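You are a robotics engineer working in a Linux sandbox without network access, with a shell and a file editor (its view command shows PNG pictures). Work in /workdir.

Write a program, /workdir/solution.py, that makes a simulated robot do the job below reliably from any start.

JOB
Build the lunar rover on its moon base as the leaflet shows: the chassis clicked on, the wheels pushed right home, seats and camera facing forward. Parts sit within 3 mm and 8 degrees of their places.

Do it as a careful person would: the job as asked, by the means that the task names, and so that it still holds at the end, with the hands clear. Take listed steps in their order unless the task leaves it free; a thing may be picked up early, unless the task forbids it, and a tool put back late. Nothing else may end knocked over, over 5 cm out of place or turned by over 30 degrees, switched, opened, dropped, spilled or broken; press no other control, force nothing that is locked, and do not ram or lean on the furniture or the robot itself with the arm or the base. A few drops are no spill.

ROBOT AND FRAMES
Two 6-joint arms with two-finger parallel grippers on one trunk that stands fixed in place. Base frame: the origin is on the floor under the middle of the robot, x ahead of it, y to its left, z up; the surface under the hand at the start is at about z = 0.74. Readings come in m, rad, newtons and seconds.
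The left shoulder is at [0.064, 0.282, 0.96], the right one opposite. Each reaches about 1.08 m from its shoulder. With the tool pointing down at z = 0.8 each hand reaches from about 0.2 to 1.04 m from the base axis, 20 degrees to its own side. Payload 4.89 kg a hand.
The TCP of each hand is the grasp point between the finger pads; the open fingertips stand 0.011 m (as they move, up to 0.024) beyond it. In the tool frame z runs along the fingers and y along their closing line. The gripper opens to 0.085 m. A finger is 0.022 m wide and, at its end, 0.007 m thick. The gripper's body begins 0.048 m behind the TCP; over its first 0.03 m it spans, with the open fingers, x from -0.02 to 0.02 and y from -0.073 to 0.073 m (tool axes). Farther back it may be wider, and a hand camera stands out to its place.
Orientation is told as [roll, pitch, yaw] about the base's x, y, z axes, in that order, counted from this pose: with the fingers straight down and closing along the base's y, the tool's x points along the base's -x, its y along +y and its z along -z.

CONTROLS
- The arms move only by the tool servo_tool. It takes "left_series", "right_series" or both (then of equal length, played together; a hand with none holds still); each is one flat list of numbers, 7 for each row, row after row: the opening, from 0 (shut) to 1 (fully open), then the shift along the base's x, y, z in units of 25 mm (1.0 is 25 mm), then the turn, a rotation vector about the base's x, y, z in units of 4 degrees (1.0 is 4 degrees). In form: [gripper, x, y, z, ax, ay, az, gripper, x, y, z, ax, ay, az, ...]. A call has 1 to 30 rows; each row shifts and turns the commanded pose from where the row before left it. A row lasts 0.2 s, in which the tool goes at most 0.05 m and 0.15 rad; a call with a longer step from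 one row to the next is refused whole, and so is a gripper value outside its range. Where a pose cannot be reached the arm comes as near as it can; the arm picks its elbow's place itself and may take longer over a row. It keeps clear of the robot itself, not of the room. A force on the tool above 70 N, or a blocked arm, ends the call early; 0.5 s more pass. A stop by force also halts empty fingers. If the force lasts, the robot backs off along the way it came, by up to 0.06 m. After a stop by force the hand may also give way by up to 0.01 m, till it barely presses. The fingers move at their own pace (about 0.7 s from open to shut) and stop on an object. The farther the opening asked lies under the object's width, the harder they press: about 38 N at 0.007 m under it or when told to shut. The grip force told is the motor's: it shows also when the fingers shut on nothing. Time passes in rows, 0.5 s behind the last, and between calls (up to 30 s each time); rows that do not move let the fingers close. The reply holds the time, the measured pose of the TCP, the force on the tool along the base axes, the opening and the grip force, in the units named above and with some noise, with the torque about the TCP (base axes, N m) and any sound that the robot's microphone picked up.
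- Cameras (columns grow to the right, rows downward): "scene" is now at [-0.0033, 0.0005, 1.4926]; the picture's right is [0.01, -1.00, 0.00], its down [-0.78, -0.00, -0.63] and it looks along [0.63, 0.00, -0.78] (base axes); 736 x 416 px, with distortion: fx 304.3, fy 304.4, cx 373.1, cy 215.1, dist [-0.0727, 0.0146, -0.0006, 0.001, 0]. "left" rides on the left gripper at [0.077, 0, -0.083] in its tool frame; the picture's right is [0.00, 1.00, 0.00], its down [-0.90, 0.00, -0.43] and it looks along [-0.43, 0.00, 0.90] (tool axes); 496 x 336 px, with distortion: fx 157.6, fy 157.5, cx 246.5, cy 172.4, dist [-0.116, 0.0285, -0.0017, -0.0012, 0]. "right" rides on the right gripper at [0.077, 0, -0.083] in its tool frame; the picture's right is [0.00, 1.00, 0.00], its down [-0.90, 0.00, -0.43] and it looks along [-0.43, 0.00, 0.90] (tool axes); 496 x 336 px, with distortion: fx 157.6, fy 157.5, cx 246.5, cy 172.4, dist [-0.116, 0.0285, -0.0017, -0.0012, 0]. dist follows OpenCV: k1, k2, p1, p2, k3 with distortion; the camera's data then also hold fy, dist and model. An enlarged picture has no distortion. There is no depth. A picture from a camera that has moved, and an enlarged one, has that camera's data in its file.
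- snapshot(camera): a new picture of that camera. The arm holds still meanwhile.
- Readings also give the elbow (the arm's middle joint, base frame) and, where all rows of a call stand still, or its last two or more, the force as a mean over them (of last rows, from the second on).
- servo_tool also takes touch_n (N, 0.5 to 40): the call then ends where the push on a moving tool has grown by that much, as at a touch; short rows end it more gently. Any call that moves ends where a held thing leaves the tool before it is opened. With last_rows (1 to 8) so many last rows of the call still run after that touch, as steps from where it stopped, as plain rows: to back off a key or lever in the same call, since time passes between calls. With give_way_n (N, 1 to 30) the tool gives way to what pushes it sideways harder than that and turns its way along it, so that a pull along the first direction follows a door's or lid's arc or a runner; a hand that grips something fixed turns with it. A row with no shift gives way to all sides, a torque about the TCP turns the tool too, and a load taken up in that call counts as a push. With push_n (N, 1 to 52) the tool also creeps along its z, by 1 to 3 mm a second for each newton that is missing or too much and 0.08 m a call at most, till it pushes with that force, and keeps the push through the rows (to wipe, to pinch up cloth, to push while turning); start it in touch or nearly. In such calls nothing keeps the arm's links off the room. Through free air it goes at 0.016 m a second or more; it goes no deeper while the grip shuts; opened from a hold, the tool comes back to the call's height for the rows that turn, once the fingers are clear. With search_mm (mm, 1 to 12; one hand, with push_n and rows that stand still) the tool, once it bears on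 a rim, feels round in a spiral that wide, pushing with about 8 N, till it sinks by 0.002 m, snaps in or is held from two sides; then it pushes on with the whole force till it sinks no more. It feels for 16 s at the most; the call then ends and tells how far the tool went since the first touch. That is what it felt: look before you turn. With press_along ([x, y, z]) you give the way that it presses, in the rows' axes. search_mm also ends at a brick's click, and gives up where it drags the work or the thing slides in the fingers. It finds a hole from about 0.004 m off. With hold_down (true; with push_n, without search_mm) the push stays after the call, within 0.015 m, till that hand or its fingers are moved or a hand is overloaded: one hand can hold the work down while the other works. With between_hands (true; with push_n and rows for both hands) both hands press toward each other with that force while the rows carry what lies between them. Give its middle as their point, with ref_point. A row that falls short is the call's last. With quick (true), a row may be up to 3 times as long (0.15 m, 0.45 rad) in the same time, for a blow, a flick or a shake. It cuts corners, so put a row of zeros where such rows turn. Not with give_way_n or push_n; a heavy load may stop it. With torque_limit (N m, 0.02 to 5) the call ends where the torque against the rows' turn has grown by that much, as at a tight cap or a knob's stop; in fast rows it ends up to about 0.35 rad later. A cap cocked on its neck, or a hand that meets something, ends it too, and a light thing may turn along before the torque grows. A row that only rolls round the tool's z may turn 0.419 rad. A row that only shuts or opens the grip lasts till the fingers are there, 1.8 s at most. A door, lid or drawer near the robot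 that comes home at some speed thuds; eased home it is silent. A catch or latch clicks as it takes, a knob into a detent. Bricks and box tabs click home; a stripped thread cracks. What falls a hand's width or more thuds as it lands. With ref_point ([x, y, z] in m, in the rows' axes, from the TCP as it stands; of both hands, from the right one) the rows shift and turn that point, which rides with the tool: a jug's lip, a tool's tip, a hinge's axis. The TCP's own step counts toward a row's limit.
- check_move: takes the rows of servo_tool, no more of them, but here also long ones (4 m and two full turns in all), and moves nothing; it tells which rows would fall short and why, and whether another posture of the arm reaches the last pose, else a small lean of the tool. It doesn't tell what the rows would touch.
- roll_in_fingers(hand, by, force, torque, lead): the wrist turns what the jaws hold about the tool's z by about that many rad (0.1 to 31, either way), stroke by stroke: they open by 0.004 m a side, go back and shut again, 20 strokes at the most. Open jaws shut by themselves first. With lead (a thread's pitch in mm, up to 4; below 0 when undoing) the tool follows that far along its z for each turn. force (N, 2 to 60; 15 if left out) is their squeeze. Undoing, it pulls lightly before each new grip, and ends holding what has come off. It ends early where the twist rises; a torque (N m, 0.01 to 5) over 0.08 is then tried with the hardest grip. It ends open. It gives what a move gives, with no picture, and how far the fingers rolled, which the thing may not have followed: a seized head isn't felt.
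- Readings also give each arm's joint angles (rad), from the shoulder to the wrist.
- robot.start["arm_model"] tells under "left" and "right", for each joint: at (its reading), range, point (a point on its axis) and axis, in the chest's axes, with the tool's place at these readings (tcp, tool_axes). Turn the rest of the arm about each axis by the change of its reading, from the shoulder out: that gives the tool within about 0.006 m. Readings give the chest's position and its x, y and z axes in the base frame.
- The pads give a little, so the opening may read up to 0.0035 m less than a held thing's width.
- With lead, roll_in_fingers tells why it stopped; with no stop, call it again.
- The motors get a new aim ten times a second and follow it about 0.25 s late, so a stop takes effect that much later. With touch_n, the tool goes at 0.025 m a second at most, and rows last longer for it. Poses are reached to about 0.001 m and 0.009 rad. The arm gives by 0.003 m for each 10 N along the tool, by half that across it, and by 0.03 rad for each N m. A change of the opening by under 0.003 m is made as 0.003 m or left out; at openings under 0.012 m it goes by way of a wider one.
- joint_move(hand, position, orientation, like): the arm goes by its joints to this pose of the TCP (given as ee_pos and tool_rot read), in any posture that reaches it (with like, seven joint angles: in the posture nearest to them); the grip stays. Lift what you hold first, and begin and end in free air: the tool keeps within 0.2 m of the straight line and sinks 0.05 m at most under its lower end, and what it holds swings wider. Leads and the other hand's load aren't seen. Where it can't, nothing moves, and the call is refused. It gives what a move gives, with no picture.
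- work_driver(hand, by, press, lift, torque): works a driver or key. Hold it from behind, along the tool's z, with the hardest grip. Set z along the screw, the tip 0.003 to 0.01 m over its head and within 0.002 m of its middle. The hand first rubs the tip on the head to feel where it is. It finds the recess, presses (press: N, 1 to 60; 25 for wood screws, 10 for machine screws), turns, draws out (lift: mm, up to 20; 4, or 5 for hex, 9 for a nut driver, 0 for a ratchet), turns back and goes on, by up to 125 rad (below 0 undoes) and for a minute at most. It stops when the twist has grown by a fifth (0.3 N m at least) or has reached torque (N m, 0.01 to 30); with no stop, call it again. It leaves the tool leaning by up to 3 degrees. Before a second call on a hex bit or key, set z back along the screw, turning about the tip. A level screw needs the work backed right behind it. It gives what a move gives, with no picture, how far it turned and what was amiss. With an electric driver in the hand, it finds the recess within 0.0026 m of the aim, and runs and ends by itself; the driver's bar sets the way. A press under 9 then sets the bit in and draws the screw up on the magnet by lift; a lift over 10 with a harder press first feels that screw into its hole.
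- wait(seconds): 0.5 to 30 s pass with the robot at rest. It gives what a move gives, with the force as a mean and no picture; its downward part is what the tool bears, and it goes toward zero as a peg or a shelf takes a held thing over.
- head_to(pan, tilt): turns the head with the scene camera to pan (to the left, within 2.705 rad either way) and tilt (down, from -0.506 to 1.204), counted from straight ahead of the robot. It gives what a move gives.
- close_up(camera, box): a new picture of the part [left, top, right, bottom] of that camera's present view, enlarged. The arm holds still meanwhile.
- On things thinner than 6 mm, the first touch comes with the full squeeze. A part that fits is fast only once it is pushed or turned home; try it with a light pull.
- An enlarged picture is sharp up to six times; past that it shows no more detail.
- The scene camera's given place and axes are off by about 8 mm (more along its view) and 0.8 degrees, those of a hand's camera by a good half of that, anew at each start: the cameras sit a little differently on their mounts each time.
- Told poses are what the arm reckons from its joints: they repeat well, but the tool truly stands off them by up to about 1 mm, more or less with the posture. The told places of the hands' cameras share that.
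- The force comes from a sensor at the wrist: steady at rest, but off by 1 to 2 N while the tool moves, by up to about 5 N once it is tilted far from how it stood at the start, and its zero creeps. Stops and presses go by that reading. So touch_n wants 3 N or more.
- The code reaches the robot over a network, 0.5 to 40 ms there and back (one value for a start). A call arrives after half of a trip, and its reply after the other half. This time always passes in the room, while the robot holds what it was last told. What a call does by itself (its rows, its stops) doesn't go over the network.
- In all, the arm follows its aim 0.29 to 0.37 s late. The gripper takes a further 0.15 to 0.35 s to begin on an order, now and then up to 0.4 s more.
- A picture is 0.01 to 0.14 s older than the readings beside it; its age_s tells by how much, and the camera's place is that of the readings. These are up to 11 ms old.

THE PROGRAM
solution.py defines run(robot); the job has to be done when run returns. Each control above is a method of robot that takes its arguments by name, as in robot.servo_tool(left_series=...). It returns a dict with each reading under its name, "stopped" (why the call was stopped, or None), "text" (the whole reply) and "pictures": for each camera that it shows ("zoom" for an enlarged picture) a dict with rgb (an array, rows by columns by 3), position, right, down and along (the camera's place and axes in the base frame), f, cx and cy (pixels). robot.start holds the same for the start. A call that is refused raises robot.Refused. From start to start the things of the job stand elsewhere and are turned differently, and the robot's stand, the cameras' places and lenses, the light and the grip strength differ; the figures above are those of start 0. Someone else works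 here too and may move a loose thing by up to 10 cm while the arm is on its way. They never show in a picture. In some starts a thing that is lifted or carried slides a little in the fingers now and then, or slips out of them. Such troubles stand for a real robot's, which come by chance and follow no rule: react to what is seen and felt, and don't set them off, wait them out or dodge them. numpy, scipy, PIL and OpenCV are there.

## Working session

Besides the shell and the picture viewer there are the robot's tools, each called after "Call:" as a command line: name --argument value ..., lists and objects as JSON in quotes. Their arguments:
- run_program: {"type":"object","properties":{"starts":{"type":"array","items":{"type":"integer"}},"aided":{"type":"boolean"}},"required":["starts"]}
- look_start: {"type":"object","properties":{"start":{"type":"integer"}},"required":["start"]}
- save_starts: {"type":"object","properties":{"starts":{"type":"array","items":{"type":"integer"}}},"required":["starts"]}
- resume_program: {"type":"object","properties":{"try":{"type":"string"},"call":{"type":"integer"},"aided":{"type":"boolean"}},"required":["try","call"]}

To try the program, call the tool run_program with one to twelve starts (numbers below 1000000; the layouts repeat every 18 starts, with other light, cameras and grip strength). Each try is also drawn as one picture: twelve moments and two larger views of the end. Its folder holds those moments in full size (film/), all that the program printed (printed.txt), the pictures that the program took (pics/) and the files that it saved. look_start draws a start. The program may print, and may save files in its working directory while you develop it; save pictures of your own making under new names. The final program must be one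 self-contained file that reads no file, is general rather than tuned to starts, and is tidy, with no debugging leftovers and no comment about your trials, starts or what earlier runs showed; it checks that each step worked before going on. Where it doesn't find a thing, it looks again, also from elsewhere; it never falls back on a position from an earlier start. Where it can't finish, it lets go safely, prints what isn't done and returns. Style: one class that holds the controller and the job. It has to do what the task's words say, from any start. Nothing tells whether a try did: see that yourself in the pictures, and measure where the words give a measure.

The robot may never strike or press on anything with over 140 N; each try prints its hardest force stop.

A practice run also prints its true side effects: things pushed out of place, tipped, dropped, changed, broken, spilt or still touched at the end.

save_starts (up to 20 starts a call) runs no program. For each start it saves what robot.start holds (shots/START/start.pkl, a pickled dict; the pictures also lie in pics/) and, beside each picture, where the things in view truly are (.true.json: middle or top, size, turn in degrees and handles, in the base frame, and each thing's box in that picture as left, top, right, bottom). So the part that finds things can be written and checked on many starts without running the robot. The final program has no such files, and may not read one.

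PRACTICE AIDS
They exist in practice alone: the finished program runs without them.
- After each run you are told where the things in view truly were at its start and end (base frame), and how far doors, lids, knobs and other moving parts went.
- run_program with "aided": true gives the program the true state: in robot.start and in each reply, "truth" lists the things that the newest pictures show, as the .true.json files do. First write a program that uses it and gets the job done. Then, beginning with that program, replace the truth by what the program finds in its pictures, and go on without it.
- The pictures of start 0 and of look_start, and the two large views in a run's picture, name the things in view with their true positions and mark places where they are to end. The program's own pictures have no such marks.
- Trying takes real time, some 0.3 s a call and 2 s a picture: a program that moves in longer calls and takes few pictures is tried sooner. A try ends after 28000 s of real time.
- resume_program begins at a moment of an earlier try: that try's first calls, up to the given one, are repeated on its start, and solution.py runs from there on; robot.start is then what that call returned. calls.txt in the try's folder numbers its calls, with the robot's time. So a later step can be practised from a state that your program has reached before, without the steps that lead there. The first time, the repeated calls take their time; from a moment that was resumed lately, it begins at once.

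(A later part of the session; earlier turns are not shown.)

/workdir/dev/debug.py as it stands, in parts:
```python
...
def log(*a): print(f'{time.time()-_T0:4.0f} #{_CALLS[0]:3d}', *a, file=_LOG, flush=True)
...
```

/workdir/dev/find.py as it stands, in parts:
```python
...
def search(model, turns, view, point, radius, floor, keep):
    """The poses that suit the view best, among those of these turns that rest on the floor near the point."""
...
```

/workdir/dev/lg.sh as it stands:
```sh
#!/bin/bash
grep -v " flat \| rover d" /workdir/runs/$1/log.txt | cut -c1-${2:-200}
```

Call:
run_program --starts '[97,98,99,103,107,108]' --aided true

```text
start 97: the program ran to its end; ended at 925 s after 549 calls; force stops 0; side effects: none; picture: runs/024_start97/film.png
truly, at the start (base frame, m): moon base middle [0.682, 0.0, 0.772], turned -90.0 degrees; rover wheel middle [0.547, -0.199, 0.772], turned -90.0 degrees; rover wheel middle [0.607, -0.199, 0.772], turned -90.0 degrees; rover wheel middle [0.547, -0.299, 0.772], turned -90.0 degrees; rover wheel middle [0.607, -0.299, 0.772], turned -90.0 degrees; rover seat middle [0.59, 0.299, 0.767], turned 83.0 degrees; rover seat middle [0.566, 0.376, 0.767], turned -81.0 degrees; control console middle [0.642, 0.425, 0.747], turned 48.0 degrees; sample chest middle [0.512, 0.301, 0.758], turned -86.0 degrees; rover camera middle [0.644, 0.215, 0.767], turned -134.0 degrees; battery block middle [0.54, 0.061, 0.763], turned 178.0 degrees; solar roof middle [0.752, -0.2, 0.755], turned 125.0 degrees; aerial mast middle [0.664, -0.347, 0.784], turned 7.0 degrees; aerial dish middle [0.494, -0.375, 0.755], turned 100.0 degrees; rover chassis middle [0.743, 0.267, 0.76], turned -87.0 degrees; rover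 board middle [0.662, 0.0, 0.748], turned -90.0 degrees
truly, at the end (base frame, m): moon base middle [0.681, 0.0, 0.772], turned -90.0 degrees; rover wheel middle [0.724, 0.064, 0.793], turned -90.0 degrees; rover wheel middle [0.638, 0.064, 0.793], turned -90.0 degrees; rover wheel middle [0.724, -0.064, 0.793], turned -90.0 degrees; rover wheel middle [0.638, -0.064, 0.793], turned -90.0 degrees; rover seat middle [0.666, -0.009, 0.819], turned -90.0 degrees; rover seat middle [0.695, -0.009, 0.819], turned -90.0 degrees; control console middle [0.681, 0.022, 0.815], turned -90.0 degrees; sample chest middle [0.681, 0.055, 0.81], turned -90.0 degrees; rover camera middle [0.681, 0.092, 0.819], turned -90.0 degrees; battery block middle [0.681, -0.052, 0.815], turned 90.0 degrees; solar roof middle [0.681, -0.052, 0.829], turned -90.0 degrees; aerial mast middle [0.681, -0.088, 0.836], turned 109.0 degrees; aerial dish middle [0.681, -0.089, 0.877], turned 130.0 degrees; rover chassis middle [0.681, 0.0, 0.8], turned -90.0 degrees
Setback: the seat isn't where it was
The rover is built.

start 98: the program ran to its end; ended at 987 s after 558 calls; force stops 0; side effects: none; picture: runs/024_start98/film.png
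truly, at the start (base frame, m): moon base middle [0.582, -0.05, 0.772], turned -90.0 degrees; rover wheel middle [0.447, -0.249, 0.772], turned -90.0 degrees; rover wheel middle [0.507, -0.249, 0.772], turned -90.0 degrees; rover wheel middle [0.447, -0.349, 0.772], turned -90.0 degrees; rover wheel middle [0.507, -0.349, 0.772], turned -90.0 degrees; rover seat middle [0.483, 0.3, 0.767], turned -106.0 degrees; rover seat middle [0.423, 0.302, 0.767], turned 31.0 degrees; control console middle [0.513, 0.348, 0.763], turned -3.0 degrees; sample chest middle [0.463, 0.213, 0.758], turned 24.0 degrees; rover camera middle [0.499, 0.159, 0.767], turned -141.0 degrees; battery block middle [0.39, 0.114, 0.76], turned -93.0 degrees; solar roof middle [0.714, -0.308, 0.755], turned -175.0 degrees; aerial mast middle [0.71, -0.106, 0.784], turned 52.0 degrees; aerial dish middle [0.473, -0.48, 0.756], turned -151.0 degrees; rover chassis middle [0.622, 0.22, 0.76], turned -87.0 degrees; folded blue t-shirt middle [0.787, 0.54, 0.771], turned -89.0 degrees
truly, at the end (base frame, m): moon base middle [0.582, -0.05, 0.772], turned -90.0 degrees; rover wheel middle [0.625, 0.014, 0.793], turned -90.0 degrees; rover wheel middle [0.539, 0.014, 0.793], turned -90.0 degrees; rover wheel middle [0.625, -0.114, 0.793], turned -90.0 degrees; rover wheel middle [0.538, -0.114, 0.793], turned -90.0 degrees; rover seat middle [0.567, -0.059, 0.819], turned -90.0 degrees; rover seat middle [0.596, -0.059, 0.819], turned -90.0 degrees; control console middle [0.582, -0.027, 0.815], turned -90.0 degrees; sample chest middle [0.581, 0.005, 0.81], turned -90.0 degrees; rover camera middle [0.581, 0.042, 0.819], turned -90.0 degrees; battery block middle [0.582, -0.102, 0.815], turned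 -90.0 degrees; solar roof middle [0.582, -0.102, 0.829], turned -90.0 degrees; aerial mast middle [0.581, -0.138, 0.836], turned 124.0 degrees; aerial dish middle [0.581, -0.138, 0.877], turned -30.0 degrees; rover chassis middle [0.582, -0.05, 0.8], turned -90.0 degrees
Setback: the seat isn't where it was
The rover is built.

start 99: the program ran to its end; ended at 984 s after 567 calls; force stops 0; side effects: none; picture: runs/024_start99/film.png
truly, at the start (base frame, m): moon base middle [0.693, -0.028, 0.772], turned -89.0 degrees; rover wheel middle [0.497, -0.299, 0.772], turned -90.0 degrees; rover wheel middle [0.557, -0.299, 0.772], turned -90.0 degrees; rover wheel middle [0.497, -0.399, 0.772], turned -90.0 degrees; rover wheel middle [0.557, -0.399, 0.772], turned -90.0 degrees; rover seat middle [0.643, 0.276, 0.767], turned 74.0 degrees; rover seat middle [0.467, 0.316, 0.759], turned -108.0 degrees; control console middle [0.548, 0.227, 0.763], turned 42.0 degrees; sample chest middle [0.468, 0.235, 0.758], turned -29.0 degrees; rover camera middle [0.516, 0.118, 0.767], turned 12.0 degrees; battery block middle [0.516, 0.023, 0.763], turned 137.0 degrees; solar roof middle [0.646, -0.241, 0.755], turned -177.0 degrees; aerial mast middle [0.822, -0.384, 0.748], turned 92.0 degrees; aerial dish middle [0.691, -0.497, 0.763], turned -115.0 degrees; rover chassis middle [0.706, 0.187, 0.76], turned -179.0 degrees; rover board middle [0.612, -0.1, 0.748], turned -90.0 degrees
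truly, at the end (base frame, m): moon base middle [0.693, -0.028, 0.772], turned -89.0 degrees; rover wheel middle [0.735, 0.037, 0.793], turned -89.0 degrees; rover wheel middle [0.648, 0.035, 0.793], turned -89.0 degrees; rover wheel middle [0.738, -0.091, 0.793], turned -89.0 degrees; rover wheel middle [0.651, -0.093, 0.793], turned -89.0 degrees; rover seat middle [0.678, -0.037, 0.819], turned -89.0 degrees; rover seat middle [0.707, -0.037, 0.819], turned -89.0 degrees; control console middle [0.693, -0.006, 0.815], turned -89.0 degrees; sample chest middle [0.692, 0.027, 0.81], turned -89.0 degrees; rover camera middle [0.691, 0.065, 0.819], turned -89.0 degrees; battery block middle [0.694, -0.08, 0.815], turned 91.0 degrees; solar roof middle [0.694, -0.081, 0.829], turned -90.0 degrees; aerial mast middle [0.695, -0.116, 0.836], turned 105.0 degrees; aerial dish middle [0.694, -0.116, 0.877], turned -83.0 degrees; rover chassis middle [0.693, -0.028, 0.8], turned -89.0 degrees
The rover is built.

start 103: the program ran to its end; ended at 944 s after 536 calls; force stops 0; side effects: none; picture: runs/024_start103/film.png
truly, at the start (base frame, m): moon base middle [0.632, 0.05, 0.772], turned -90.0 degrees; rover wheel middle [0.497, -0.149, 0.772], turned -90.0 degrees; rover wheel middle [0.557, -0.149, 0.772], turned -90.0 degrees; rover wheel middle [0.497, -0.249, 0.772], turned -90.0 degrees; rover wheel middle [0.557, -0.249, 0.772], turned -90.0 degrees; rover seat middle [0.567, 0.4, 0.767], turned -82.0 degrees; rover seat middle [0.496, 0.36, 0.767], turned 88.0 degrees; control console middle [0.503, 0.319, 0.763], turned 170.0 degrees; sample chest middle [0.568, 0.449, 0.758], turned 37.0 degrees; rover camera middle [0.576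, 0.221, 0.767], turned -4.0 degrees; battery block middle [0.443, 0.058, 0.761], turned -98.0 degrees; solar roof middle [0.756, -0.22, 0.755], turned -160.0 degrees; aerial mast middle [0.75, -0.14, 0.784], turned -73.0 degrees; aerial dish middle [0.613, -0.27, 0.763], turned -149.0 degrees; rover chassis middle [0.672, 0.32, 0.76], turned -87.0 degrees; rover board middle [0.612, 0.05, 0.748], turned -90.0 degrees
truly, at the end (base frame, m): moon base middle [0.632, 0.05, 0.772], turned -90.0 degrees; rover wheel middle [0.675, 0.114, 0.793], turned -90.0 degrees; rover wheel middle [0.589, 0.114, 0.793], turned -90.0 degrees; rover wheel middle [0.675, -0.014, 0.793], turned -90.0 degrees; rover wheel middle [0.588, -0.014, 0.793], turned -90.0 degrees; rover seat middle [0.646, 0.041, 0.819], turned -89.0 degrees; rover seat middle [0.617, 0.041, 0.819], turned -90.0 degrees; control console middle [0.632, 0.072, 0.815], turned -90.0 degrees; sample chest middle [0.632, 0.105, 0.81], turned -89.0 degrees; rover camera middle [0.632, 0.143, 0.819], turned -90.0 degrees; battery block middle [0.632, -0.002, 0.815], turned -90.0 degrees; solar roof middle [0.632, -0.002, 0.829], turned -91.0 degrees; aerial mast middle [0.632, -0.038, 0.836], turned -1.0 degrees; aerial dish middle [0.632, -0.038, 0.877], turned -119.0 degrees; rover chassis middle [0.632, 0.05, 0.8], turned -90.0 degrees
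The rover is built.

start 107: the program ran to its end; ended at 932 s after 523 calls; force stops 0; side effects: none; picture: runs/024_start107/film.png
truly, at the start (base frame, m): moon base middle [0.672, -0.114, 0.772], turned -91.0 degrees; rover wheel middle [0.533, -0.31, 0.772], turned -91.0 degrees; rover wheel middle [0.593, -0.312, 0.772], turned -91.0 degrees; rover wheel middle [0.531, -0.41, 0.772], turned -91.0 degrees; rover wheel middle [0.591, -0.412, 0.772], turned -91.0 degrees; rover seat middle [0.573, 0.316, 0.752], turned -136.0 degrees; rover seat middle [0.556, 0.22, 0.767], turned -78.0 degrees; control console middle [0.589, 0.14, 0.763], turned 7.0 degrees; sample chest middle [0.611, 0.23, 0.758], turned 109.0 degrees; rover camera middle [0.595, 0.084, 0.767], turned -85.0 degrees; battery block middle [0.512, -0.03, 0.763], turned 97.0 degrees; solar roof middle [0.504, -0.505, 0.755], turned 114.0 degrees; aerial mast middle [0.787, -0.379, 0.784], turned -138.0 degrees; aerial dish middle [0.768, -0.473, 0.763], turned -89.0 degrees; rover chassis middle [0.717, 0.155, 0.76], turned -88.0 degrees; rover board middle [0.652, -0.114, 0.748], turned -91.0 degrees
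truly, at the end (base frame, m): moon base middle [0.672, -0.114, 0.772], turned -91.0 degrees; rover wheel middle [0.716, -0.051, 0.793], turned -91.0 degrees; rover wheel middle [0.63, -0.049, 0.793], turned -91.0 degrees; rover wheel middle [0.713, -0.179, 0.793], turned -91.0 degrees; rover wheel middle [0.627, -0.177, 0.793], turned -91.0 degrees; rover seat middle [0.686, -0.124, 0.819], turned -91.0 degrees; rover seat middle [0.657, -0.123, 0.819], turned -91.0 degrees; control console middle [0.672, -0.092, 0.815], turned -91.0 degrees; sample chest middle [0.673, -0.059, 0.81], turned 88.0 degrees; rover camera middle [0.673, -0.022, 0.819], turned -91.0 degrees; battery block middle [0.67, -0.166, 0.815], turned 89.0 degrees; solar roof middle [0.67, -0.166, 0.829], turned -91.0 degrees; aerial mast middle [0.67, -0.202, 0.836], turned -38.0 degrees; aerial dish middle [0.669, -0.202, 0.877], turned -61.0 degrees; rover chassis middle [0.672, -0.114, 0.8], turned -91.0 degrees
The rover is built.

start 108: the program ran to its end; ended at 888 s after 521 calls; force stops 0; side effects: none; picture: runs/024_start108/film.png
truly, at the start (base frame, m): moon base middle [0.651, -0.018, 0.772], turned -95.0 degrees; rover wheel middle [0.497, -0.198, 0.772], turned -90.0 degrees; rover wheel middle [0.557, -0.198, 0.772], turned -90.0 degrees; rover wheel middle [0.497, -0.298, 0.772], turned -90.0 degrees; rover wheel middle [0.557, -0.298, 0.772], turned -90.0 degrees; rover seat middle [0.558, 0.384, 0.767], turned 127.0 degrees; rover seat middle [0.497, 0.35, 0.767], turned -95.0 degrees; control console middle [0.57, 0.315, 0.763], turned -88.0 degrees; sample chest middle [0.635, 0.414, 0.755], turned -170.0 degrees; rover camera middle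 [0.561, 0.223, 0.767], turned -78.0 degrees; battery block middle [0.488, -0.002, 0.763], turned -49.0 degrees; solar roof middle [0.767, -0.307, 0.755], turned -28.0 degrees; aerial mast middle [0.453, -0.314, 0.784], turned 7.0 degrees; aerial dish middle [0.579, -0.418, 0.755], turned -30.0 degrees; rover chassis middle [0.672, 0.27, 0.76], turned -87.0 degrees; rover leaflet middle [0.915, 0.114, 0.873], turned -92.0 degrees
truly, at the end (base frame, m): moon base middle [0.65, -0.018, 0.772], turned -95.0 degrees; rover wheel middle [0.699, 0.042, 0.793], turned -95.0 degrees; rover wheel middle [0.613, 0.05, 0.793], turned -95.0 degrees; rover wheel middle [0.688, -0.085, 0.793], turned -95.0 degrees; rover wheel middle [0.602, -0.078, 0.793], turned -95.0 degrees; rover seat middle [0.664, -0.028, 0.819], turned -95.0 degrees; rover seat middle [0.635, -0.026, 0.819], turned -95.0 degrees; control console middle [0.652, 0.004, 0.815], turned -95.0 degrees; sample chest middle [0.655, 0.037, 0.81], turned -95.0 degrees; rover camera middle [0.658, 0.075, 0.819], turned -95.0 degrees; battery block middle [0.646, -0.07, 0.815], turned -95.0 degrees; solar roof middle [0.647, -0.07, 0.829], turned 86.0 degrees; aerial mast middle [0.643, -0.105, 0.836], turned 92.0 degrees; aerial dish middle [0.643, -0.105, 0.877], turned 71.0 degrees; rover chassis middle [0.65, -0.018, 0.8], turned -95.0 degrees
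The rover is built.
```

```bash
cd /workdir/dev && cat > sm.py <<'E'
"""summary of debug logs: python sm.py RUNPREFIX"""
import sys,glob,re
for d in sorted(glob.glob(f'/workdir/runs/{sys.argv[1]}*')):
    try: L=open(d+'/log.txt').read().split('\n')
    except OSError: continue
    print('==',d.split('/')[-1],L[-2][-60:] if len(L)>1 else '', [l.split('mem')[1] for l in L if 'mem ' in l][-1:])
    step=''; n=0; notes=[]
    def flush():
        if n>1 or notes: print(f'   {step}: probes {n}',' | '.join(notes))
    for l in L:
        t=l[10:].strip(); c=l[5:10].strip()
        if t.startswith('STEP'): flush(); step=c+' '+t[5:]; n=0; notes=[]
        elif t.startswith('contact 4.5'): n+=1
        elif t.startswith(('SETBACK','>','in_fingers NONE')) or 'plan' in t and 'NONE' in t: notes.append(c+' '+t[:150])
        elif t.startswith('plan') and max(map(int,re.search(r'tilt (\d+)/(\d+)',t).groups()))>25: notes.append(t[5:-5])
        elif t.startswith('locate') and int(re.search(r' n(\d)',t).group(1))>2: notes.append(t[:40])
        elif t.startswith('in_place'):
            v=[float(x) for x in re.search(r'\[(.*)\]',t).group(1).split()]
            if 'False' in t or max(v[:2])<.5: notes.append(t)
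        elif t.startswith('rover') and float(re.search(r'sup ([\d.]+)',t).group(1))<.56: notes.append(t[:45])
        elif t.startswith('realign') and float(re.search(r' s([\d.]+)',t).group(1))<.48: notes.append(t[:45])
        elif t.startswith('held'):
            dd=max(abs(float(x)) for x in re.search(r'd\[(.*?)\]',t).group(1).split()); e=re.search(r'err \[(.*?)\]',t)
            s=float(re.search(r'sup ([\d.]+)',t).group(1))
            if dd>1.5 or s<.42 or e and max(abs(float(x)) for x in e.group(1).split())>2: notes.append(t)
    flush()
E
python sm.py 024
```

```text
== 024_start103  845 #536 END [] t 943.8 [' 348']
   # 38 chassis: probes 1 held d[0.1 0.  0.1] r-0.0 sup 0.75/0.74/0.77 err [-0.6 -2.2 -0.3] | held d[0.1 0.  0.1] r-0.0 sup 0.70/0.70/0.72 err [-0.6 -2.5  0.2] | # 93 > ['heard: snap']
   #235 left seat: probes 1 held d[ 0. -0.  0.] r0.0 sup 0.59/0.60/0.69 err [ 0.3 -3.  -0.7] | held d[-0.  -0.   0.3] r-0.0 sup 0.64/0.63/0.72 err [ 0.4 -3.3 -1.2]
   #271 right seat: probes 0 #275 plan seat NONE 0.1s
   #291 right seat: probes 1 held d[-0.  0. -0.] r0.0 sup 0.78/0.78/0.89 err [ 1.5 -2.4 -0.4]
   #349 chest: probes 1 held d[0.  0.2 0. ] r-0.0 sup 0.78/0.78/0.84 err [-0.9 -2.7 -0. ]
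   #379 camera: probes 1 held d[ 0.   0.1 -0.1] r0.0 sup 0.60/0.66/0.62 err [-1.  -2.5 -0.5] | held d[-0.   0.1 -0. ] r-0.0 sup 0.59/0.62/0.65 err [-0.1 -2.4 -0.9]
   #406 battery: probes 1 held d[-0.6  0.5  0.6] r-1.1 sup 0.70/0.70/0.92 err [-0.4 -3.1  0.2] | held d[-0. -0. -0.] r-0.0 sup 0.85/0.85/0.86 err [-0.9 -3.  -0.1]
== 024_start107  776 #523 END [] t 932.2 [' 337']
   # 42 chassis: probes 1 # 96 > ['heard: snap']
   #259 right seat: probes 0 #265 plan seat NONE 0.1s | seat side1 ax1 c9.8 tilt 60/30
   #422 roof: probes 1 held d[-0.  -0.2  4.3] r-0.0 sup 0.53/0.83/0.84 err [-0.5  0.7 -0. ]
== 024_start108  747 #521 END [] t 888.0 [' 359']
   # 44 chassis: probes 1 #102 > ['heard: snap']
== 024_start97  759 #549 END [] t 924.6 [' 353']
   # 43 chassis: probes 1 # 86 > ['heard: snap']
   #223 left seat: probes 0 realign d[ 1.7 -2.   0.2] s0.12 err [21.2 40. | #247 SETBACK Setback("the seat isn't where it was") sup 0.12254180407495416 ['build', 'take']
   #303 right seat: probes 2 
   #341 console: probes 1 console side1 ax1 c2.6 tilt 29/45 | in_place console n1 True [0.48 0.46 0.47 0.44 0.44 0.48]
== 024_start98  869 #558 END [] t 986.5 [' 357']
   # 39 chassis: probes 1 # 88 > ['heard: snap']
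   #213 left seat: probes 0 locate console n3 m0.73 lead0.06 T0 [512 | locate console n4 m0.72 lead0.09 T1 [512 | realign d[-0.8 -1.  -0.1] s0.13 err [-27.9  5 | #238 SETBACK Setback("the seat isn't where it was") sup 0.12559129273338193 ['build', 'take']
   #325 console: probes 1 held d[-0.   0.4  3.7] r0.0 sup 0.64/0.84/0.85 err [ 0.1 -2.  -0.5]
   #404 battery: probes 1 locate battery n3 m0.80 lead0.06 T17 [39 | locate battery n4 m0.83 lead0.05 T17 [39 | locate battery n5 m0.83 lead0.05 T17 [39
   #510 dish: probes 2 dish side-1 ax1 c0.1 tilt 17/30 | held d[-0.3 -0.2  3.4] r-4.9 sup 0.31/0.30/0.73 err [ 2.   0.6 -0.8] | held d[0. 0. 0.] r0.0 sup 0.78/0.78/0.78 err [ 2.1  0.7 -1. ]
== 024_start99  854 #567 END [] t 983.7 [' 351']
   # 42 chassis: probes 1 # 87 > ['heard: snap']
   #217 left seat: probes 2 
   #251 right seat: probes 0 #264 plan seat NONE 0.0s
   #468 mast: probes 0 #472 plan mast NONE 0.2s | #472 plan mast NONE 0.1s | #472 plan mast NONE 0.1s | #472 plan mast NONE 0.1s
   #487 mast: probes 1 mast side-1 ax1 c9.9 tilt 50/45
```

View /workdir/runs/024_start99/film.png

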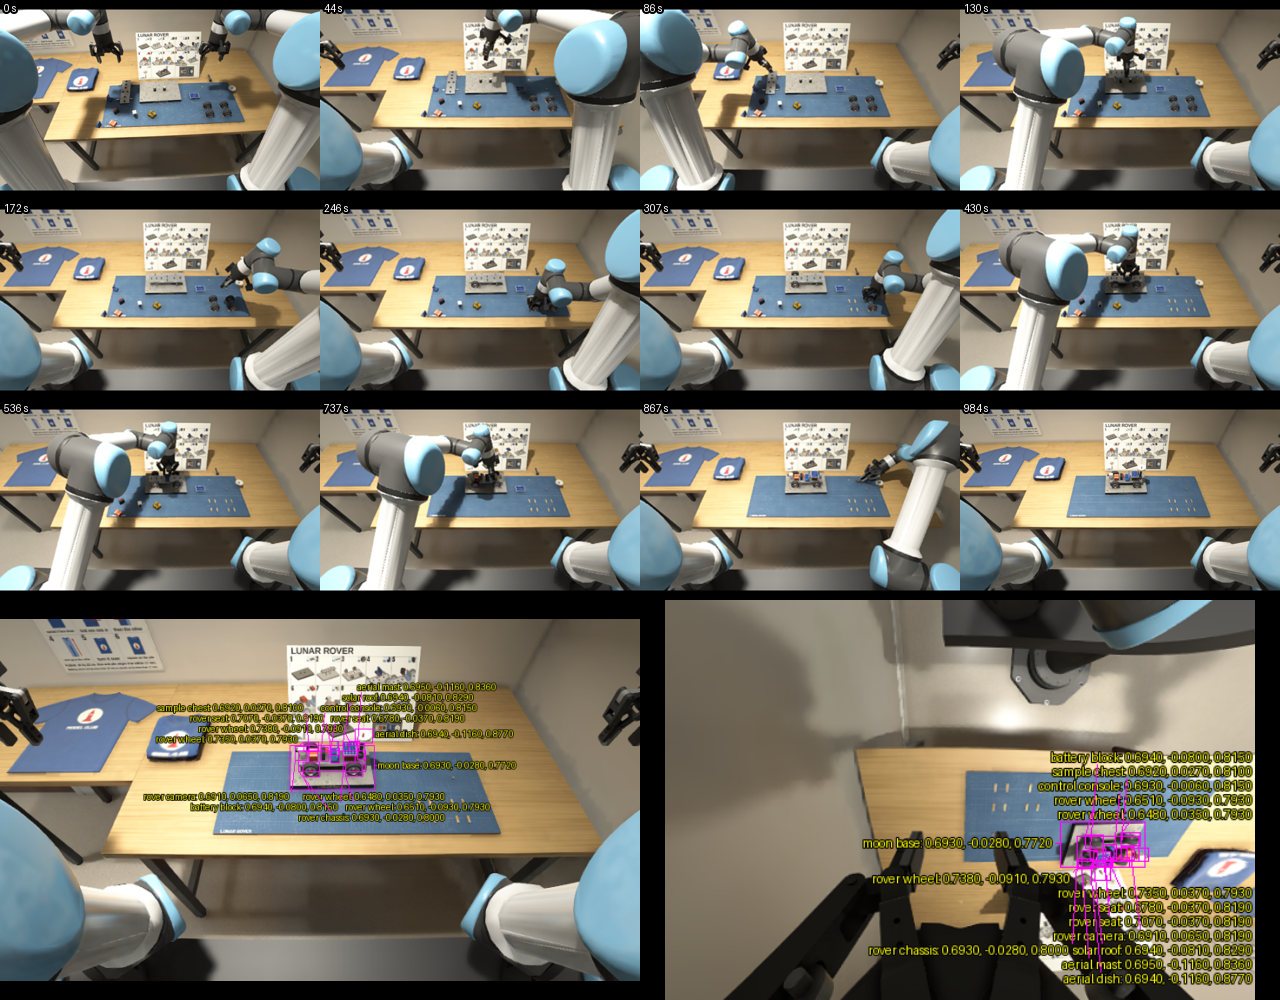

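```bash
cd /workdir && grep -h "Setback\|Giving" runs/*/printed.txt | sed 's/[0-9.]\+//g' | sort | uniq -c | sort -rn
```

```text
     16 Setback: the front left wheel isn't in its place
     10 Setback: the wheel isn't where it was
      5 Setback: the fingers met something on the way to the seat
      4 Setback: the fingers met something on the way to the wheel
      3 Setback: the seat isn't where it was
      3 Setback: the chest doesn't go home
      2 Setback: the console isn't where it was
      2 Setback: the console isn't in its place
      2 Setback: the console doesn't go home
      1 Setback: the left arm falls short of its aim
      1 Setback: the fingers didn't close on the console
      1 Setback: the dish sits wrongly in the fingers
      1 Setback: the console met something on its way to the rover
      1 Setback: the chest isn't in its place
      1 Setback: the chassis slipped out of the fingers
      1 Setback: the camera isn't where it was
      1 Setback: the battery doesn't go home
      1 Setback: row  steps farther than a row can; nothing moved
      1 Giving up: the console can't be gripped where it lies
```

Call:
run_program --starts '[109,110,111,112,113,114]' --aided true

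```text
start 109: the program ran to its end; ended at 969 s after 576 calls; force stops 0; side effects: none; picture: runs/025_start109/film.png
truly, at the start (base frame, m): moon base middle [0.672, -0.072, 0.772], turned 170.0 degrees; rover wheel middle [0.55, -0.307, 0.772], turned -90.0 degrees; rover wheel middle [0.61, -0.307, 0.772], turned -90.0 degrees; rover wheel middle [0.55, -0.407, 0.772], turned -90.0 degrees; rover wheel middle [0.61, -0.407, 0.772], turned -90.0 degrees; rover seat middle [0.593, 0.236, 0.767], turned -10.0 degrees; rover seat middle [0.515, 0.285, 0.767], turned 31.0 degrees; control console middle [0.649, 0.136, 0.763], turned -4.0 degrees; sample chest middle [0.594, 0.291, 0.758], turned 121.0 degrees; rover camera middle [0.634, 0.088, 0.767], turned 106.0 degrees; battery block middle [0.58, 0.073, 0.763], turned -119.0 degrees; solar roof middle [0.691, -0.342, 0.755], turned 14.0 degrees; aerial mast middle [0.581, -0.211, 0.784], turned -143.0 degrees; aerial dish middle [0.822, -0.398, 0.763], turned 111.0 degrees; rover chassis middle [0.788, 0.205, 0.76], turned -10.0 degrees; rover board middle [0.665, -0.108, 0.748], turned -90.0 degrees
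truly, at the end (base frame, m): moon base middle [0.672, -0.072, 0.772], turned 170.0 degrees; rover wheel middle [0.602, -0.104, 0.793], turned -10.0 degrees; rover wheel middle [0.743, -0.041, 0.793], turned -10.0 degrees; rover wheel middle [0.617, -0.019, 0.793], turned -10.0 degrees; rover wheel middle [0.728, -0.126, 0.793], turned -10.0 degrees; rover seat middle [0.666, -0.057, 0.819], turned 170.0 degrees; rover seat middle [0.661, -0.085, 0.819], turned 170.0 degrees; control console middle [0.694, -0.076, 0.815], turned 170.0 degrees; sample chest middle [0.726, -0.082, 0.81], turned 170.0 degrees; rover camera middle [0.763, -0.088, 0.819], turned 170.0 degrees; battery block middle [0.621, -0.063, 0.815], turned 170.0 degrees; solar roof middle [0.621, -0.063, 0.829], turned -10.0 degrees; aerial mast middle [0.586, -0.058, 0.836], turned -158.0 degrees; aerial dish middle [0.586, -0.058, 0.877], turned 150.0 degrees; rover chassis middle [0.672, -0.072, 0.8], turned 170.0 degrees
Setback: the chassis slipped out of the fingers
The rover is built.

start 110: the program ran to its end; ended at 904 s after 511 calls; force stops 0; side effects: none; picture: runs/025_start110/film.png
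truly, at the start (base frame, m): moon base middle [0.641, -0.052, 0.772], turned -175.0 degrees; rover wheel middle [0.532, -0.207, 0.772], turned -91.0 degrees; rover wheel middle [0.592, -0.209, 0.772], turned -91.0 degrees; rover wheel middle [0.529, -0.307, 0.772], turned -91.0 degrees; rover wheel middle [0.589, -0.309, 0.772], turned -91.0 degrees; rover seat middle [0.609, 0.37, 0.767], turned -115.0 degrees; rover seat middle [0.514, 0.334, 0.767], turned 21.0 degrees; control console middle [0.607, 0.261, 0.763], turned -101.0 degrees; sample chest middle [0.546, 0.39, 0.758], turned -53.0 degrees; rover camera middle [0.624, 0.144, 0.767], turned 89.0 degrees; battery block middle [0.492, 0.248, 0.762], turned 111.0 degrees; solar roof middle [0.703, -0.364, 0.755], turned 25.0 degrees; aerial mast middle [0.807, 0.096, 0.784], turned -155.0 degrees; aerial dish middle [0.492, -0.355, 0.763], turned -174.0 degrees; rover chassis middle [0.729, 0.272, 0.76], turned 96.0 degrees; rover board middle [0.651, -0.012, 0.748], turned -91.0 degrees
truly, at the end (base frame, m): moon base middle [0.641, -0.052, 0.772], turned -175.0 degrees; rover wheel middle [0.709, -0.09, 0.793], turned 5.0 degrees; rover wheel middle [0.702, -0.004, 0.793], turned 5.0 degrees; rover wheel middle [0.581, -0.101, 0.793], turned -175.0 degrees; rover wheel middle [0.574, -0.014, 0.793], turned 5.0 degrees; rover seat middle [0.634, -0.067, 0.819], turned -176.0 degrees; rover seat middle [0.631, -0.038, 0.819], turned -176.0 degrees; control console middle [0.663, -0.051, 0.815], turned -176.0 degrees; sample chest middle [0.696, -0.048, 0.81], turned 4.0 degrees; rover camera middle [0.733, -0.045, 0.819], turned -176.0 degrees; battery block middle [0.59, -0.057, 0.815], turned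 -175.0 degrees; solar roof middle [0.59, -0.057, 0.829], turned 4.0 degrees; aerial mast middle [0.554, -0.059, 0.836], turned -136.0 degrees; aerial dish middle [0.554, -0.06, 0.877], turned -140.0 degrees; rover chassis middle [0.641, -0.052, 0.8], turned -175.0 degrees
The rover is built.

start 111: the program ran to its end; ended at 1010 s after 560 calls; force stops 0; side effects: none; picture: runs/025_start111/film.png
truly, at the start (base frame, m): moon base middle [0.669, 0.058, 0.772], turned -101.0 degrees; rover wheel middle [0.495, -0.154, 0.772], turned -90.0 degrees; rover wheel middle [0.555, -0.153, 0.772], turned -90.0 degrees; rover wheel middle [0.496, -0.254, 0.772], turned -90.0 degrees; rover wheel middle [0.556, -0.253, 0.772], turned -90.0 degrees; rover seat middle [0.63, 0.482, 0.752], turned -176.0 degrees; rover seat middle [0.463, 0.482, 0.752], turned -55.0 degrees; control console middle [0.576, 0.456, 0.76], turned -144.0 degrees; sample chest middle [0.532, 0.328, 0.758], turned -132.0 degrees; rover camera middle [0.546, 0.242, 0.767], turned -84.0 degrees; battery block middle [0.492, -0.056, 0.763], turned -107.0 degrees; solar roof middle [0.568, -0.326, 0.755], turned -106.0 degrees; aerial mast middle [0.728, -0.227, 0.784], turned -90.0 degrees; aerial dish middle [0.675, -0.353, 0.763], turned -169.0 degrees; rover chassis middle [0.667, 0.316, 0.76], turned -87.0 degrees; rover board middle [0.609, 0.046, 0.748], turned -90.0 degrees
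truly, at the end (base frame, m): moon base middle [0.668, 0.058, 0.772], turned -101.0 degrees; rover wheel middle [0.722, 0.113, 0.793], turned -101.0 degrees; rover wheel middle [0.637, 0.129, 0.793], turned -101.0 degrees; rover wheel middle [0.699, -0.012, 0.793], turned -101.0 degrees; rover wheel middle [0.614, 0.003, 0.793], turned -101.0 degrees; rover seat middle [0.652, 0.052, 0.819], turned -100.0 degrees; rover seat middle [0.68, 0.047, 0.819], turned -100.0 degrees; control console middle [0.672, 0.08, 0.815], turned -101.0 degrees; sample chest middle [0.678, 0.113, 0.81], turned 79.0 degrees; rover camera middle [0.685, 0.149, 0.819], turned -100.0 degrees; battery block middle [0.659, 0.007, 0.815], turned -100.0 degrees; solar roof middle [0.659, 0.007, 0.829], turned -100.0 degrees; aerial mast middle [0.652, -0.028, 0.836], turned -25.0 degrees; aerial dish middle [0.652, -0.028, 0.877], turned -150.0 degrees; rover chassis middle [0.668, 0.058, 0.8], turned -101.0 degrees
The rover is built.

start 112: the program ran to its end; ended at 949 s after 548 calls; force stops 0; side effects: none; picture: runs/025_start112/film.png
truly, at the start (base frame, m): moon base middle [0.632, 0.1, 0.772], turned -90.0 degrees; rover wheel middle [0.497, -0.098, 0.772], turned -90.0 degrees; rover wheel middle [0.557, -0.098, 0.772], turned -90.0 degrees; rover wheel middle [0.497, -0.198, 0.772], turned -90.0 degrees; rover wheel middle [0.557, -0.198, 0.772], turned -90.0 degrees; rover seat middle [0.548, 0.421, 0.767], turned -84.0 degrees; rover seat middle [0.467, 0.488, 0.767], turned 158.0 degrees; control console middle [0.518, 0.324, 0.763], turned -45.0 degrees; sample chest middle [0.552, 0.507, 0.756], turned -21.0 degrees; rover camera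 middle [0.573, 0.283, 0.767], turned -108.0 degrees; battery block middle [0.467, 0.04, 0.763], turned 123.0 degrees; solar roof middle [0.605, -0.278, 0.755], turned -84.0 degrees; aerial mast middle [0.633, -0.16, 0.784], turned -82.0 degrees; aerial dish middle [0.644, -0.096, 0.763], turned 128.0 degrees; rover chassis middle [0.748, 0.398, 0.76], turned -13.0 degrees; rover board middle [0.612, 0.1, 0.748], turned -90.0 degrees
truly, at the end (base frame, m): moon base middle [0.632, 0.1, 0.772], turned -90.0 degrees; rover wheel middle [0.675, 0.164, 0.793], turned -90.0 degrees; rover wheel middle [0.589, 0.164, 0.793], turned -90.0 degrees; rover wheel middle [0.675, 0.036, 0.793], turned -90.0 degrees; rover wheel middle [0.589, 0.036, 0.793], turned -90.0 degrees; rover seat middle [0.617, 0.091, 0.819], turned -90.0 degrees; rover seat middle [0.646, 0.091, 0.819], turned -90.0 degrees; control console middle [0.632, 0.123, 0.815], turned -90.0 degrees; sample chest middle [0.632, 0.155, 0.81], turned -90.0 degrees; rover camera middle [0.632, 0.192, 0.819], turned -90.0 degrees; battery block middle [0.632, 0.048, 0.815], turned 90.0 degrees; solar roof middle [0.632, 0.048, 0.829], turned 90.0 degrees; aerial mast middle [0.632, 0.012, 0.836], turned -5.0 degrees; aerial dish middle [0.632, 0.012, 0.877], turned 143.0 degrees; rover chassis middle [0.632, 0.1, 0.8], turned -90.0 degrees
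Setback: the fingers didn't close on the roof
The rover is built.

start 113: the program ran to its end; ended at 937 s after 534 calls; force stops 0; side effects: none; picture: runs/025_start113/film.png
truly, at the start (base frame, m): moon base middle [0.567, 0.063, 0.772], turned -92.0 degrees; rover wheel middle [0.426, -0.131, 0.772], turned -92.0 degrees; rover wheel middle [0.486, -0.133, 0.772], turned -92.0 degrees; rover wheel middle [0.423, -0.231, 0.772], turned -92.0 degrees; rover wheel middle [0.483, -0.233, 0.772], turned -92.0 degrees; rover seat middle [0.502, 0.45, 0.767], turned 174.0 degrees; rover seat middle [0.451, 0.386, 0.767], turned 1.0 degrees; control console middle [0.512, 0.375, 0.763], turned 72.0 degrees; sample chest middle [0.458, 0.337, 0.758], turned 62.0 degrees; rover camera middle [0.507, 0.285, 0.767], turned -14.0 degrees; battery block middle [0.707, 0.341, 0.763], turned -172.0 degrees; solar roof middle [0.407, 0.043, 0.755], turned 66.0 degrees; aerial mast middle [0.447, -0.054, 0.784], turned -92.0 degrees; aerial dish middle [0.677, -0.146, 0.763], turned 173.0 degrees; rover chassis middle [0.615, 0.332, 0.76], turned -89.0 degrees; rover leaflet middle [0.852, 0.19, 0.873], turned -94.0 degrees
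truly, at the end (base frame, m): moon base middle [0.567, 0.063, 0.772], turned -92.0 degrees; rover wheel middle [0.612, 0.125, 0.793], turned -92.0 degrees; rover wheel middle [0.526, 0.129, 0.793], turned -92.0 degrees; rover wheel middle [0.608, -0.003, 0.793], turned -92.0 degrees; rover wheel middle [0.521, 0.001, 0.793], turned -92.0 degrees; rover seat middle [0.581, 0.054, 0.819], turned -92.0 degrees; rover seat middle [0.552, 0.054, 0.819], turned -92.0 degrees; control console middle [0.568, 0.085, 0.815], turned -92.0 degrees; sample chest middle [0.569, 0.118, 0.81], turned 88.0 degrees; rover camera middle [0.57, 0.156, 0.819], turned -92.0 degrees; battery block middle [0.565, 0.011, 0.815], turned 88.0 degrees; solar roof middle [0.565, 0.011, 0.829], turned 88.0 degrees; aerial mast middle [0.564, -0.025, 0.836], turned -37.0 degrees; aerial dish middle [0.564, -0.025, 0.877], turned -174.0 degrees; rover chassis middle [0.567, 0.063, 0.8], turned -92.0 degrees
The rover is built.

start 114: the program ran to its end; ended at 900 s after 512 calls; force stops 0; side effects: none; picture: runs/025_start114/film.png
truly, at the start (base frame, m): moon base middle [0.654, 0.034, 0.772], turned -90.0 degrees; rover wheel middle [0.52, -0.165, 0.772], turned -90.0 degrees; rover wheel middle [0.58, -0.165, 0.772], turned -90.0 degrees; rover wheel middle [0.52, -0.265, 0.772], turned -90.0 degrees; rover wheel middle [0.58, -0.265, 0.772], turned -90.0 degrees; rover seat middle [0.57, 0.379, 0.767], turned 125.0 degrees; rover seat middle [0.539, 0.436, 0.767], turned -80.0 degrees; control console middle [0.659, 0.329, 0.763], turned 28.0 degrees; sample chest middle [0.618, 0.442, 0.756], turned -179.0 degrees; rover camera middle [0.611, 0.252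, 0.767], turned 157.0 degrees; battery block middle [0.776, 0.155, 0.763], turned -7.0 degrees; solar roof middle [0.522, -0.012, 0.755], turned -132.0 degrees; aerial mast middle [0.718, -0.135, 0.784], turned 14.0 degrees; aerial dish middle [0.737, -0.305, 0.763], turned -134.0 degrees; rover chassis middle [0.757, 0.361, 0.76], turned 86.0 degrees; rover board middle [0.634, 0.034, 0.748], turned -90.0 degrees
truly, at the end (base frame, m): moon base middle [0.654, 0.034, 0.772], turned -90.0 degrees; rover wheel middle [0.697, 0.098, 0.793], turned -90.0 degrees; rover wheel middle [0.611, 0.098, 0.793], turned -90.0 degrees; rover wheel middle [0.698, -0.03, 0.793], turned -90.0 degrees; rover wheel middle [0.611, -0.03, 0.793], turned -90.0 degrees; rover seat middle [0.64, 0.025, 0.819], turned -90.0 degrees; rover seat middle [0.668, 0.025, 0.819], turned -90.0 degrees; control console middle [0.654, 0.056, 0.815], turned -90.0 degrees; sample chest middle [0.654, 0.089, 0.81], turned 90.0 degrees; rover camera middle [0.654, 0.126, 0.819], turned -90.0 degrees; battery block middle [0.654, -0.018, 0.815], turned -90.0 degrees; solar roof middle [0.654, -0.018, 0.829], turned -90.0 degrees; aerial mast middle [0.654, -0.054, 0.836], turned 101.0 degrees; aerial dish middle [0.654, -0.055, 0.877], turned -120.0 degrees; rover chassis middle [0.654, 0.034, 0.8], turned -90.0 degrees
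The rover is built.
```

```bash
cd /workdir/dev && python sm.py 025; ./lg.sh 025_start109 230 | sed -n '/STEP chassis/,/STEP front left/p'; ./lg.sh 025_start112 230 | grep -B5 -A10 SETBACK
```

```text
== 025_start109  802 #576 END [] t 968.9 [' 353']
   # 44 chassis: probes 0 # 60 > ['stopped in row 4 (left hand): the held thing left the tool; the commanded pose is now the measured one'] | # 60 SETBACK Setback('the chassis slipped out of the fingers') sup 0.8730975779951675 ['build', 'push_on', 'travel', 'move', 'play']
   # 74 chassis: probes 1 held d[-0.  -0.1  4.9] r0.0 sup 0.36/0.78/0.86 err [-0.  -0.2 -0.4] | #115 > ['heard: snap']
   #401 chest: probes 1 held d[1.  0.  2.3] r3.3 sup 0.66/0.69/0.87 err [-0.2 -1.2 -0.5]
== 025_start110  723 #511 END [] t 904.4 [' 355']
   # 40 chassis: probes 1 # 82 > ['heard: snap']
   #377 battery: probes 1 held d[ 0. -0.  0.] r-0.0 sup 0.75/0.75/0.80 err [ 0.9  0.8 -2.2]
   #403 roof: probes 1 held d[ 0.  -0.   2.2] r0.0 sup 0.61/0.81/0.79 err [-1.3 -0.  -0. ]
== 025_start111  737 #560 END [] t 1010.2 [' 311']
   # 41 chassis: probes 1 # 93 > ['heard: snap']
   #236 left seat: probes 0 #249 plan seat NONE 0.2s | seat side1 ax0 c9.4 tilt 30/60
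   #263 left seat: probes 1 held d[0.  0.2 2.1] r0.0 sup 0.71/0.79/0.87 err [-0.4 -0.8 -0.6]
   #296 right seat: probes 0 #302 plan seat NONE 0.1s | seat side1 ax1 c9.6 tilt 60/30
   #459 roof: probes 1 held d[ 0.  -0.   1.9] r-0.0 sup 0.65/0.79/0.81 err [-0.6  0.5 -0.1]
   #487 mast: probes 1 held d[0.  0.2 2.3] r-0.0 sup 0.57/0.62/0.67 err [-1.   0.7  0.3]
== 025_start112  751 #548 END [] t 949.0 [' 420']
   # 44 chassis: probes 1 # 80 > ['heard: snap']
   #420 roof: probes 0 #429 SETBACK Setback("the fingers didn't close on the roof") sup 0.8639822347964451 ['build', 'take']
== 025_start113  781 #534 END [] t 936.7 [' 316']
   # 44 chassis: probes 1 # 98 > ['heard: snap']
   #171 rear left wheel: probes 1 held d[ 0. -0. -0.] r-0.0 sup 0.90/0.90/0.92 err [ 2.2 -0.2  0.3]
   #394 battery: probes 2 
== 025_start114  741 #512 END [] t 900.5 [' 345']
   # 36 chassis: probes 1 held d[-0.   0.1  3.3] r-0.0 sup 0.45/0.72/0.75 err [ 0.2 -0.6 -0.6] | # 79 > ['heard: snap']
   # 81 front left wheel: probes 1 held d[-0. -0. -0.] r0.0 sup 0.83/0.83/0.56 err [ 2.2 -0.2 -0.1]
   #119 front right wheel: probes 1 held d[-0.2 -0.  -0.1] r0.0 sup 0.85/0.87/0.88 err [ 2.3 -0.  -0.5] | held d[0. 0. 0.] r-0.0 sup 0.79/0.79/0.82 err [ 2.5 -0.1 -0.8]
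   #310 chest: probes 1 chest side1 ax1 c2.3 tilt 26/15
  79 # 44 STEP chassis
  92 # 50  locate chassis n2 m0.75 lead0.21 T0 [788.13 203.74 759.09] err [ 0.1 -1.3 -0.7] 3.7s
  93 # 50  plan chassis side1 ax1 c2.3 tilt 0/0 0.7s
  96 # 53  realign d[-0.1  0.1 -0. ] s0.87 err [-0.  -1.2 -0. ]
 100 # 58  realign d[-1.3 -0.7 -0.2] s0.87 err [-0.3 -0.9 -0.2]
 102 # 59  took chassis w56.0 f19.2
 103 # 60    > ['stopped in row 4 (left hand): the held thing left the tool; the commanded pose is now the measured one']
 103 # 60 SETBACK Setback('the chassis slipped out of the fingers') sup 0.8730975779951675 ['build', 'push_on', 'travel', 'move', 'play']
 117 # 74 spot () 3s chassis[783 203] wheel[771 431] wheel[ 610 -309] wheel[ 549 -408] wheel[ 610 -409] seat[593 236] seat[516 286] console[649 135] chest[594 291] camera[634  87] battery[581  73] roof[ 691 -344] mast[ 582 -213] d
 117 # 74 STEP chassis
 126 # 80  locate chassis n2 m0.75 lead0.21 T0 [787.09 202.82 759.26] err [ 0.1 -1.2 -0.5] 3.0s
 126 # 80  plan chassis side1 ax1 c2.9 tilt 0/0 0.0s
 129 # 83  realign d[-0.   0.1 -0. ] s0.86 err [-0.  -1.1 -0. ]
 133 # 89  realign d[-0.4 -0.9 -0. ] s0.85 err [-0.4 -1.2 -0. ]
 135 # 90  took chassis w56.0 f18.6
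 143 # 95  held d[-0.  -0.1  4.9] r0.0 sup 0.36/0.78/0.86 err [-0.  -0.2 -0.4]
 147 # 99  held d[-0.   0.2 -0. ] r0.0 sup 0.83/0.83/0.85 err [ 0.7  0.3 -0.8]
 150 #101   contact 4.5 [-0.3 -0.7  0.2] F [-0.4  0.1  1. ]
 155 #102   contact 6.5 [-7.569472648658353e-07, -4.407606208924663e-06, -0.9999999999899996] 1 [-0.3 -0.7  0.1] F [ 0.1 -0.3  4.5]
 158 #107  in_place chassis n1 True [0.83 0.83 0.83 0.83 0.83 0.54]
 168 #114   contact 5 [-8.2 -0.1 12.5] F [-0.  -0.4  0.7]
 170 #115    > ['heard: snap']
 170 #115   contact 30 [-8.  -0.1 10.4] F [ 6.9  5.3 31.7]
 172 #117 STEP front left wheel
 558 #414   contact 6.5 [3.453835961435125e-22, -2.679475409073613e-22, -0.9999999999999944] 1 [52.   0.4 11.8] F [0.2 0.7 4. ]
 563 #420  in_place battery n1 True [0.85 0.88 0.4  0.39 0.39 0.85]
 563 #420 STEP roof
 564 #420  plan roof side-1 ax1 c1.5 tilt 0/0 1.2s
 568 #425  realign d[ 0.1 -0.3  0. ] s0.86 err [0.2 0.  0. ]
 571 #429 SETBACK Setback("the fingers didn't close on the roof") sup 0.8639822347964451 ['build', 'take']
 583 #444 spot () 4s roof[ 649 -235] mast[ 633 -160] dish[644 -96] mem 420
 596 #451 STEP roof
 606 #458  locate roof n2 m0.88 lead0.37 T0 [ 651.46 -234.59  755.02] err [ 0.5 -0.6 -0.1] 1.9s
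 607 #458  plan roof side-1 ax1 c2.3 tilt 0/0 0.4s
 610 #462  realign d[ 0.  -0.2  0. ] s0.94 err [ 0.4 -0.9  0. ]
 613 #467  realign d[-0.4  0.  -0. ] s0.93 err [ 0.1 -0.8 -0. ]
 614 #468  took roof w56.0 f16.7
 621 #472  held d[0.  0.1 0. ] r-0.0 sup 0.74/0.75/0.76 err [-0.2  0.3 -0.4]
 628 #477  held d[0.1 0.  0.1] r-0.0 sup 0.84/0.84/0.79 err [-0.3  0.3  0.2]
 635 #479   contact 4.5 [51.9 -0.2 33.9] F [ 0.4 -1.   1.7]
```

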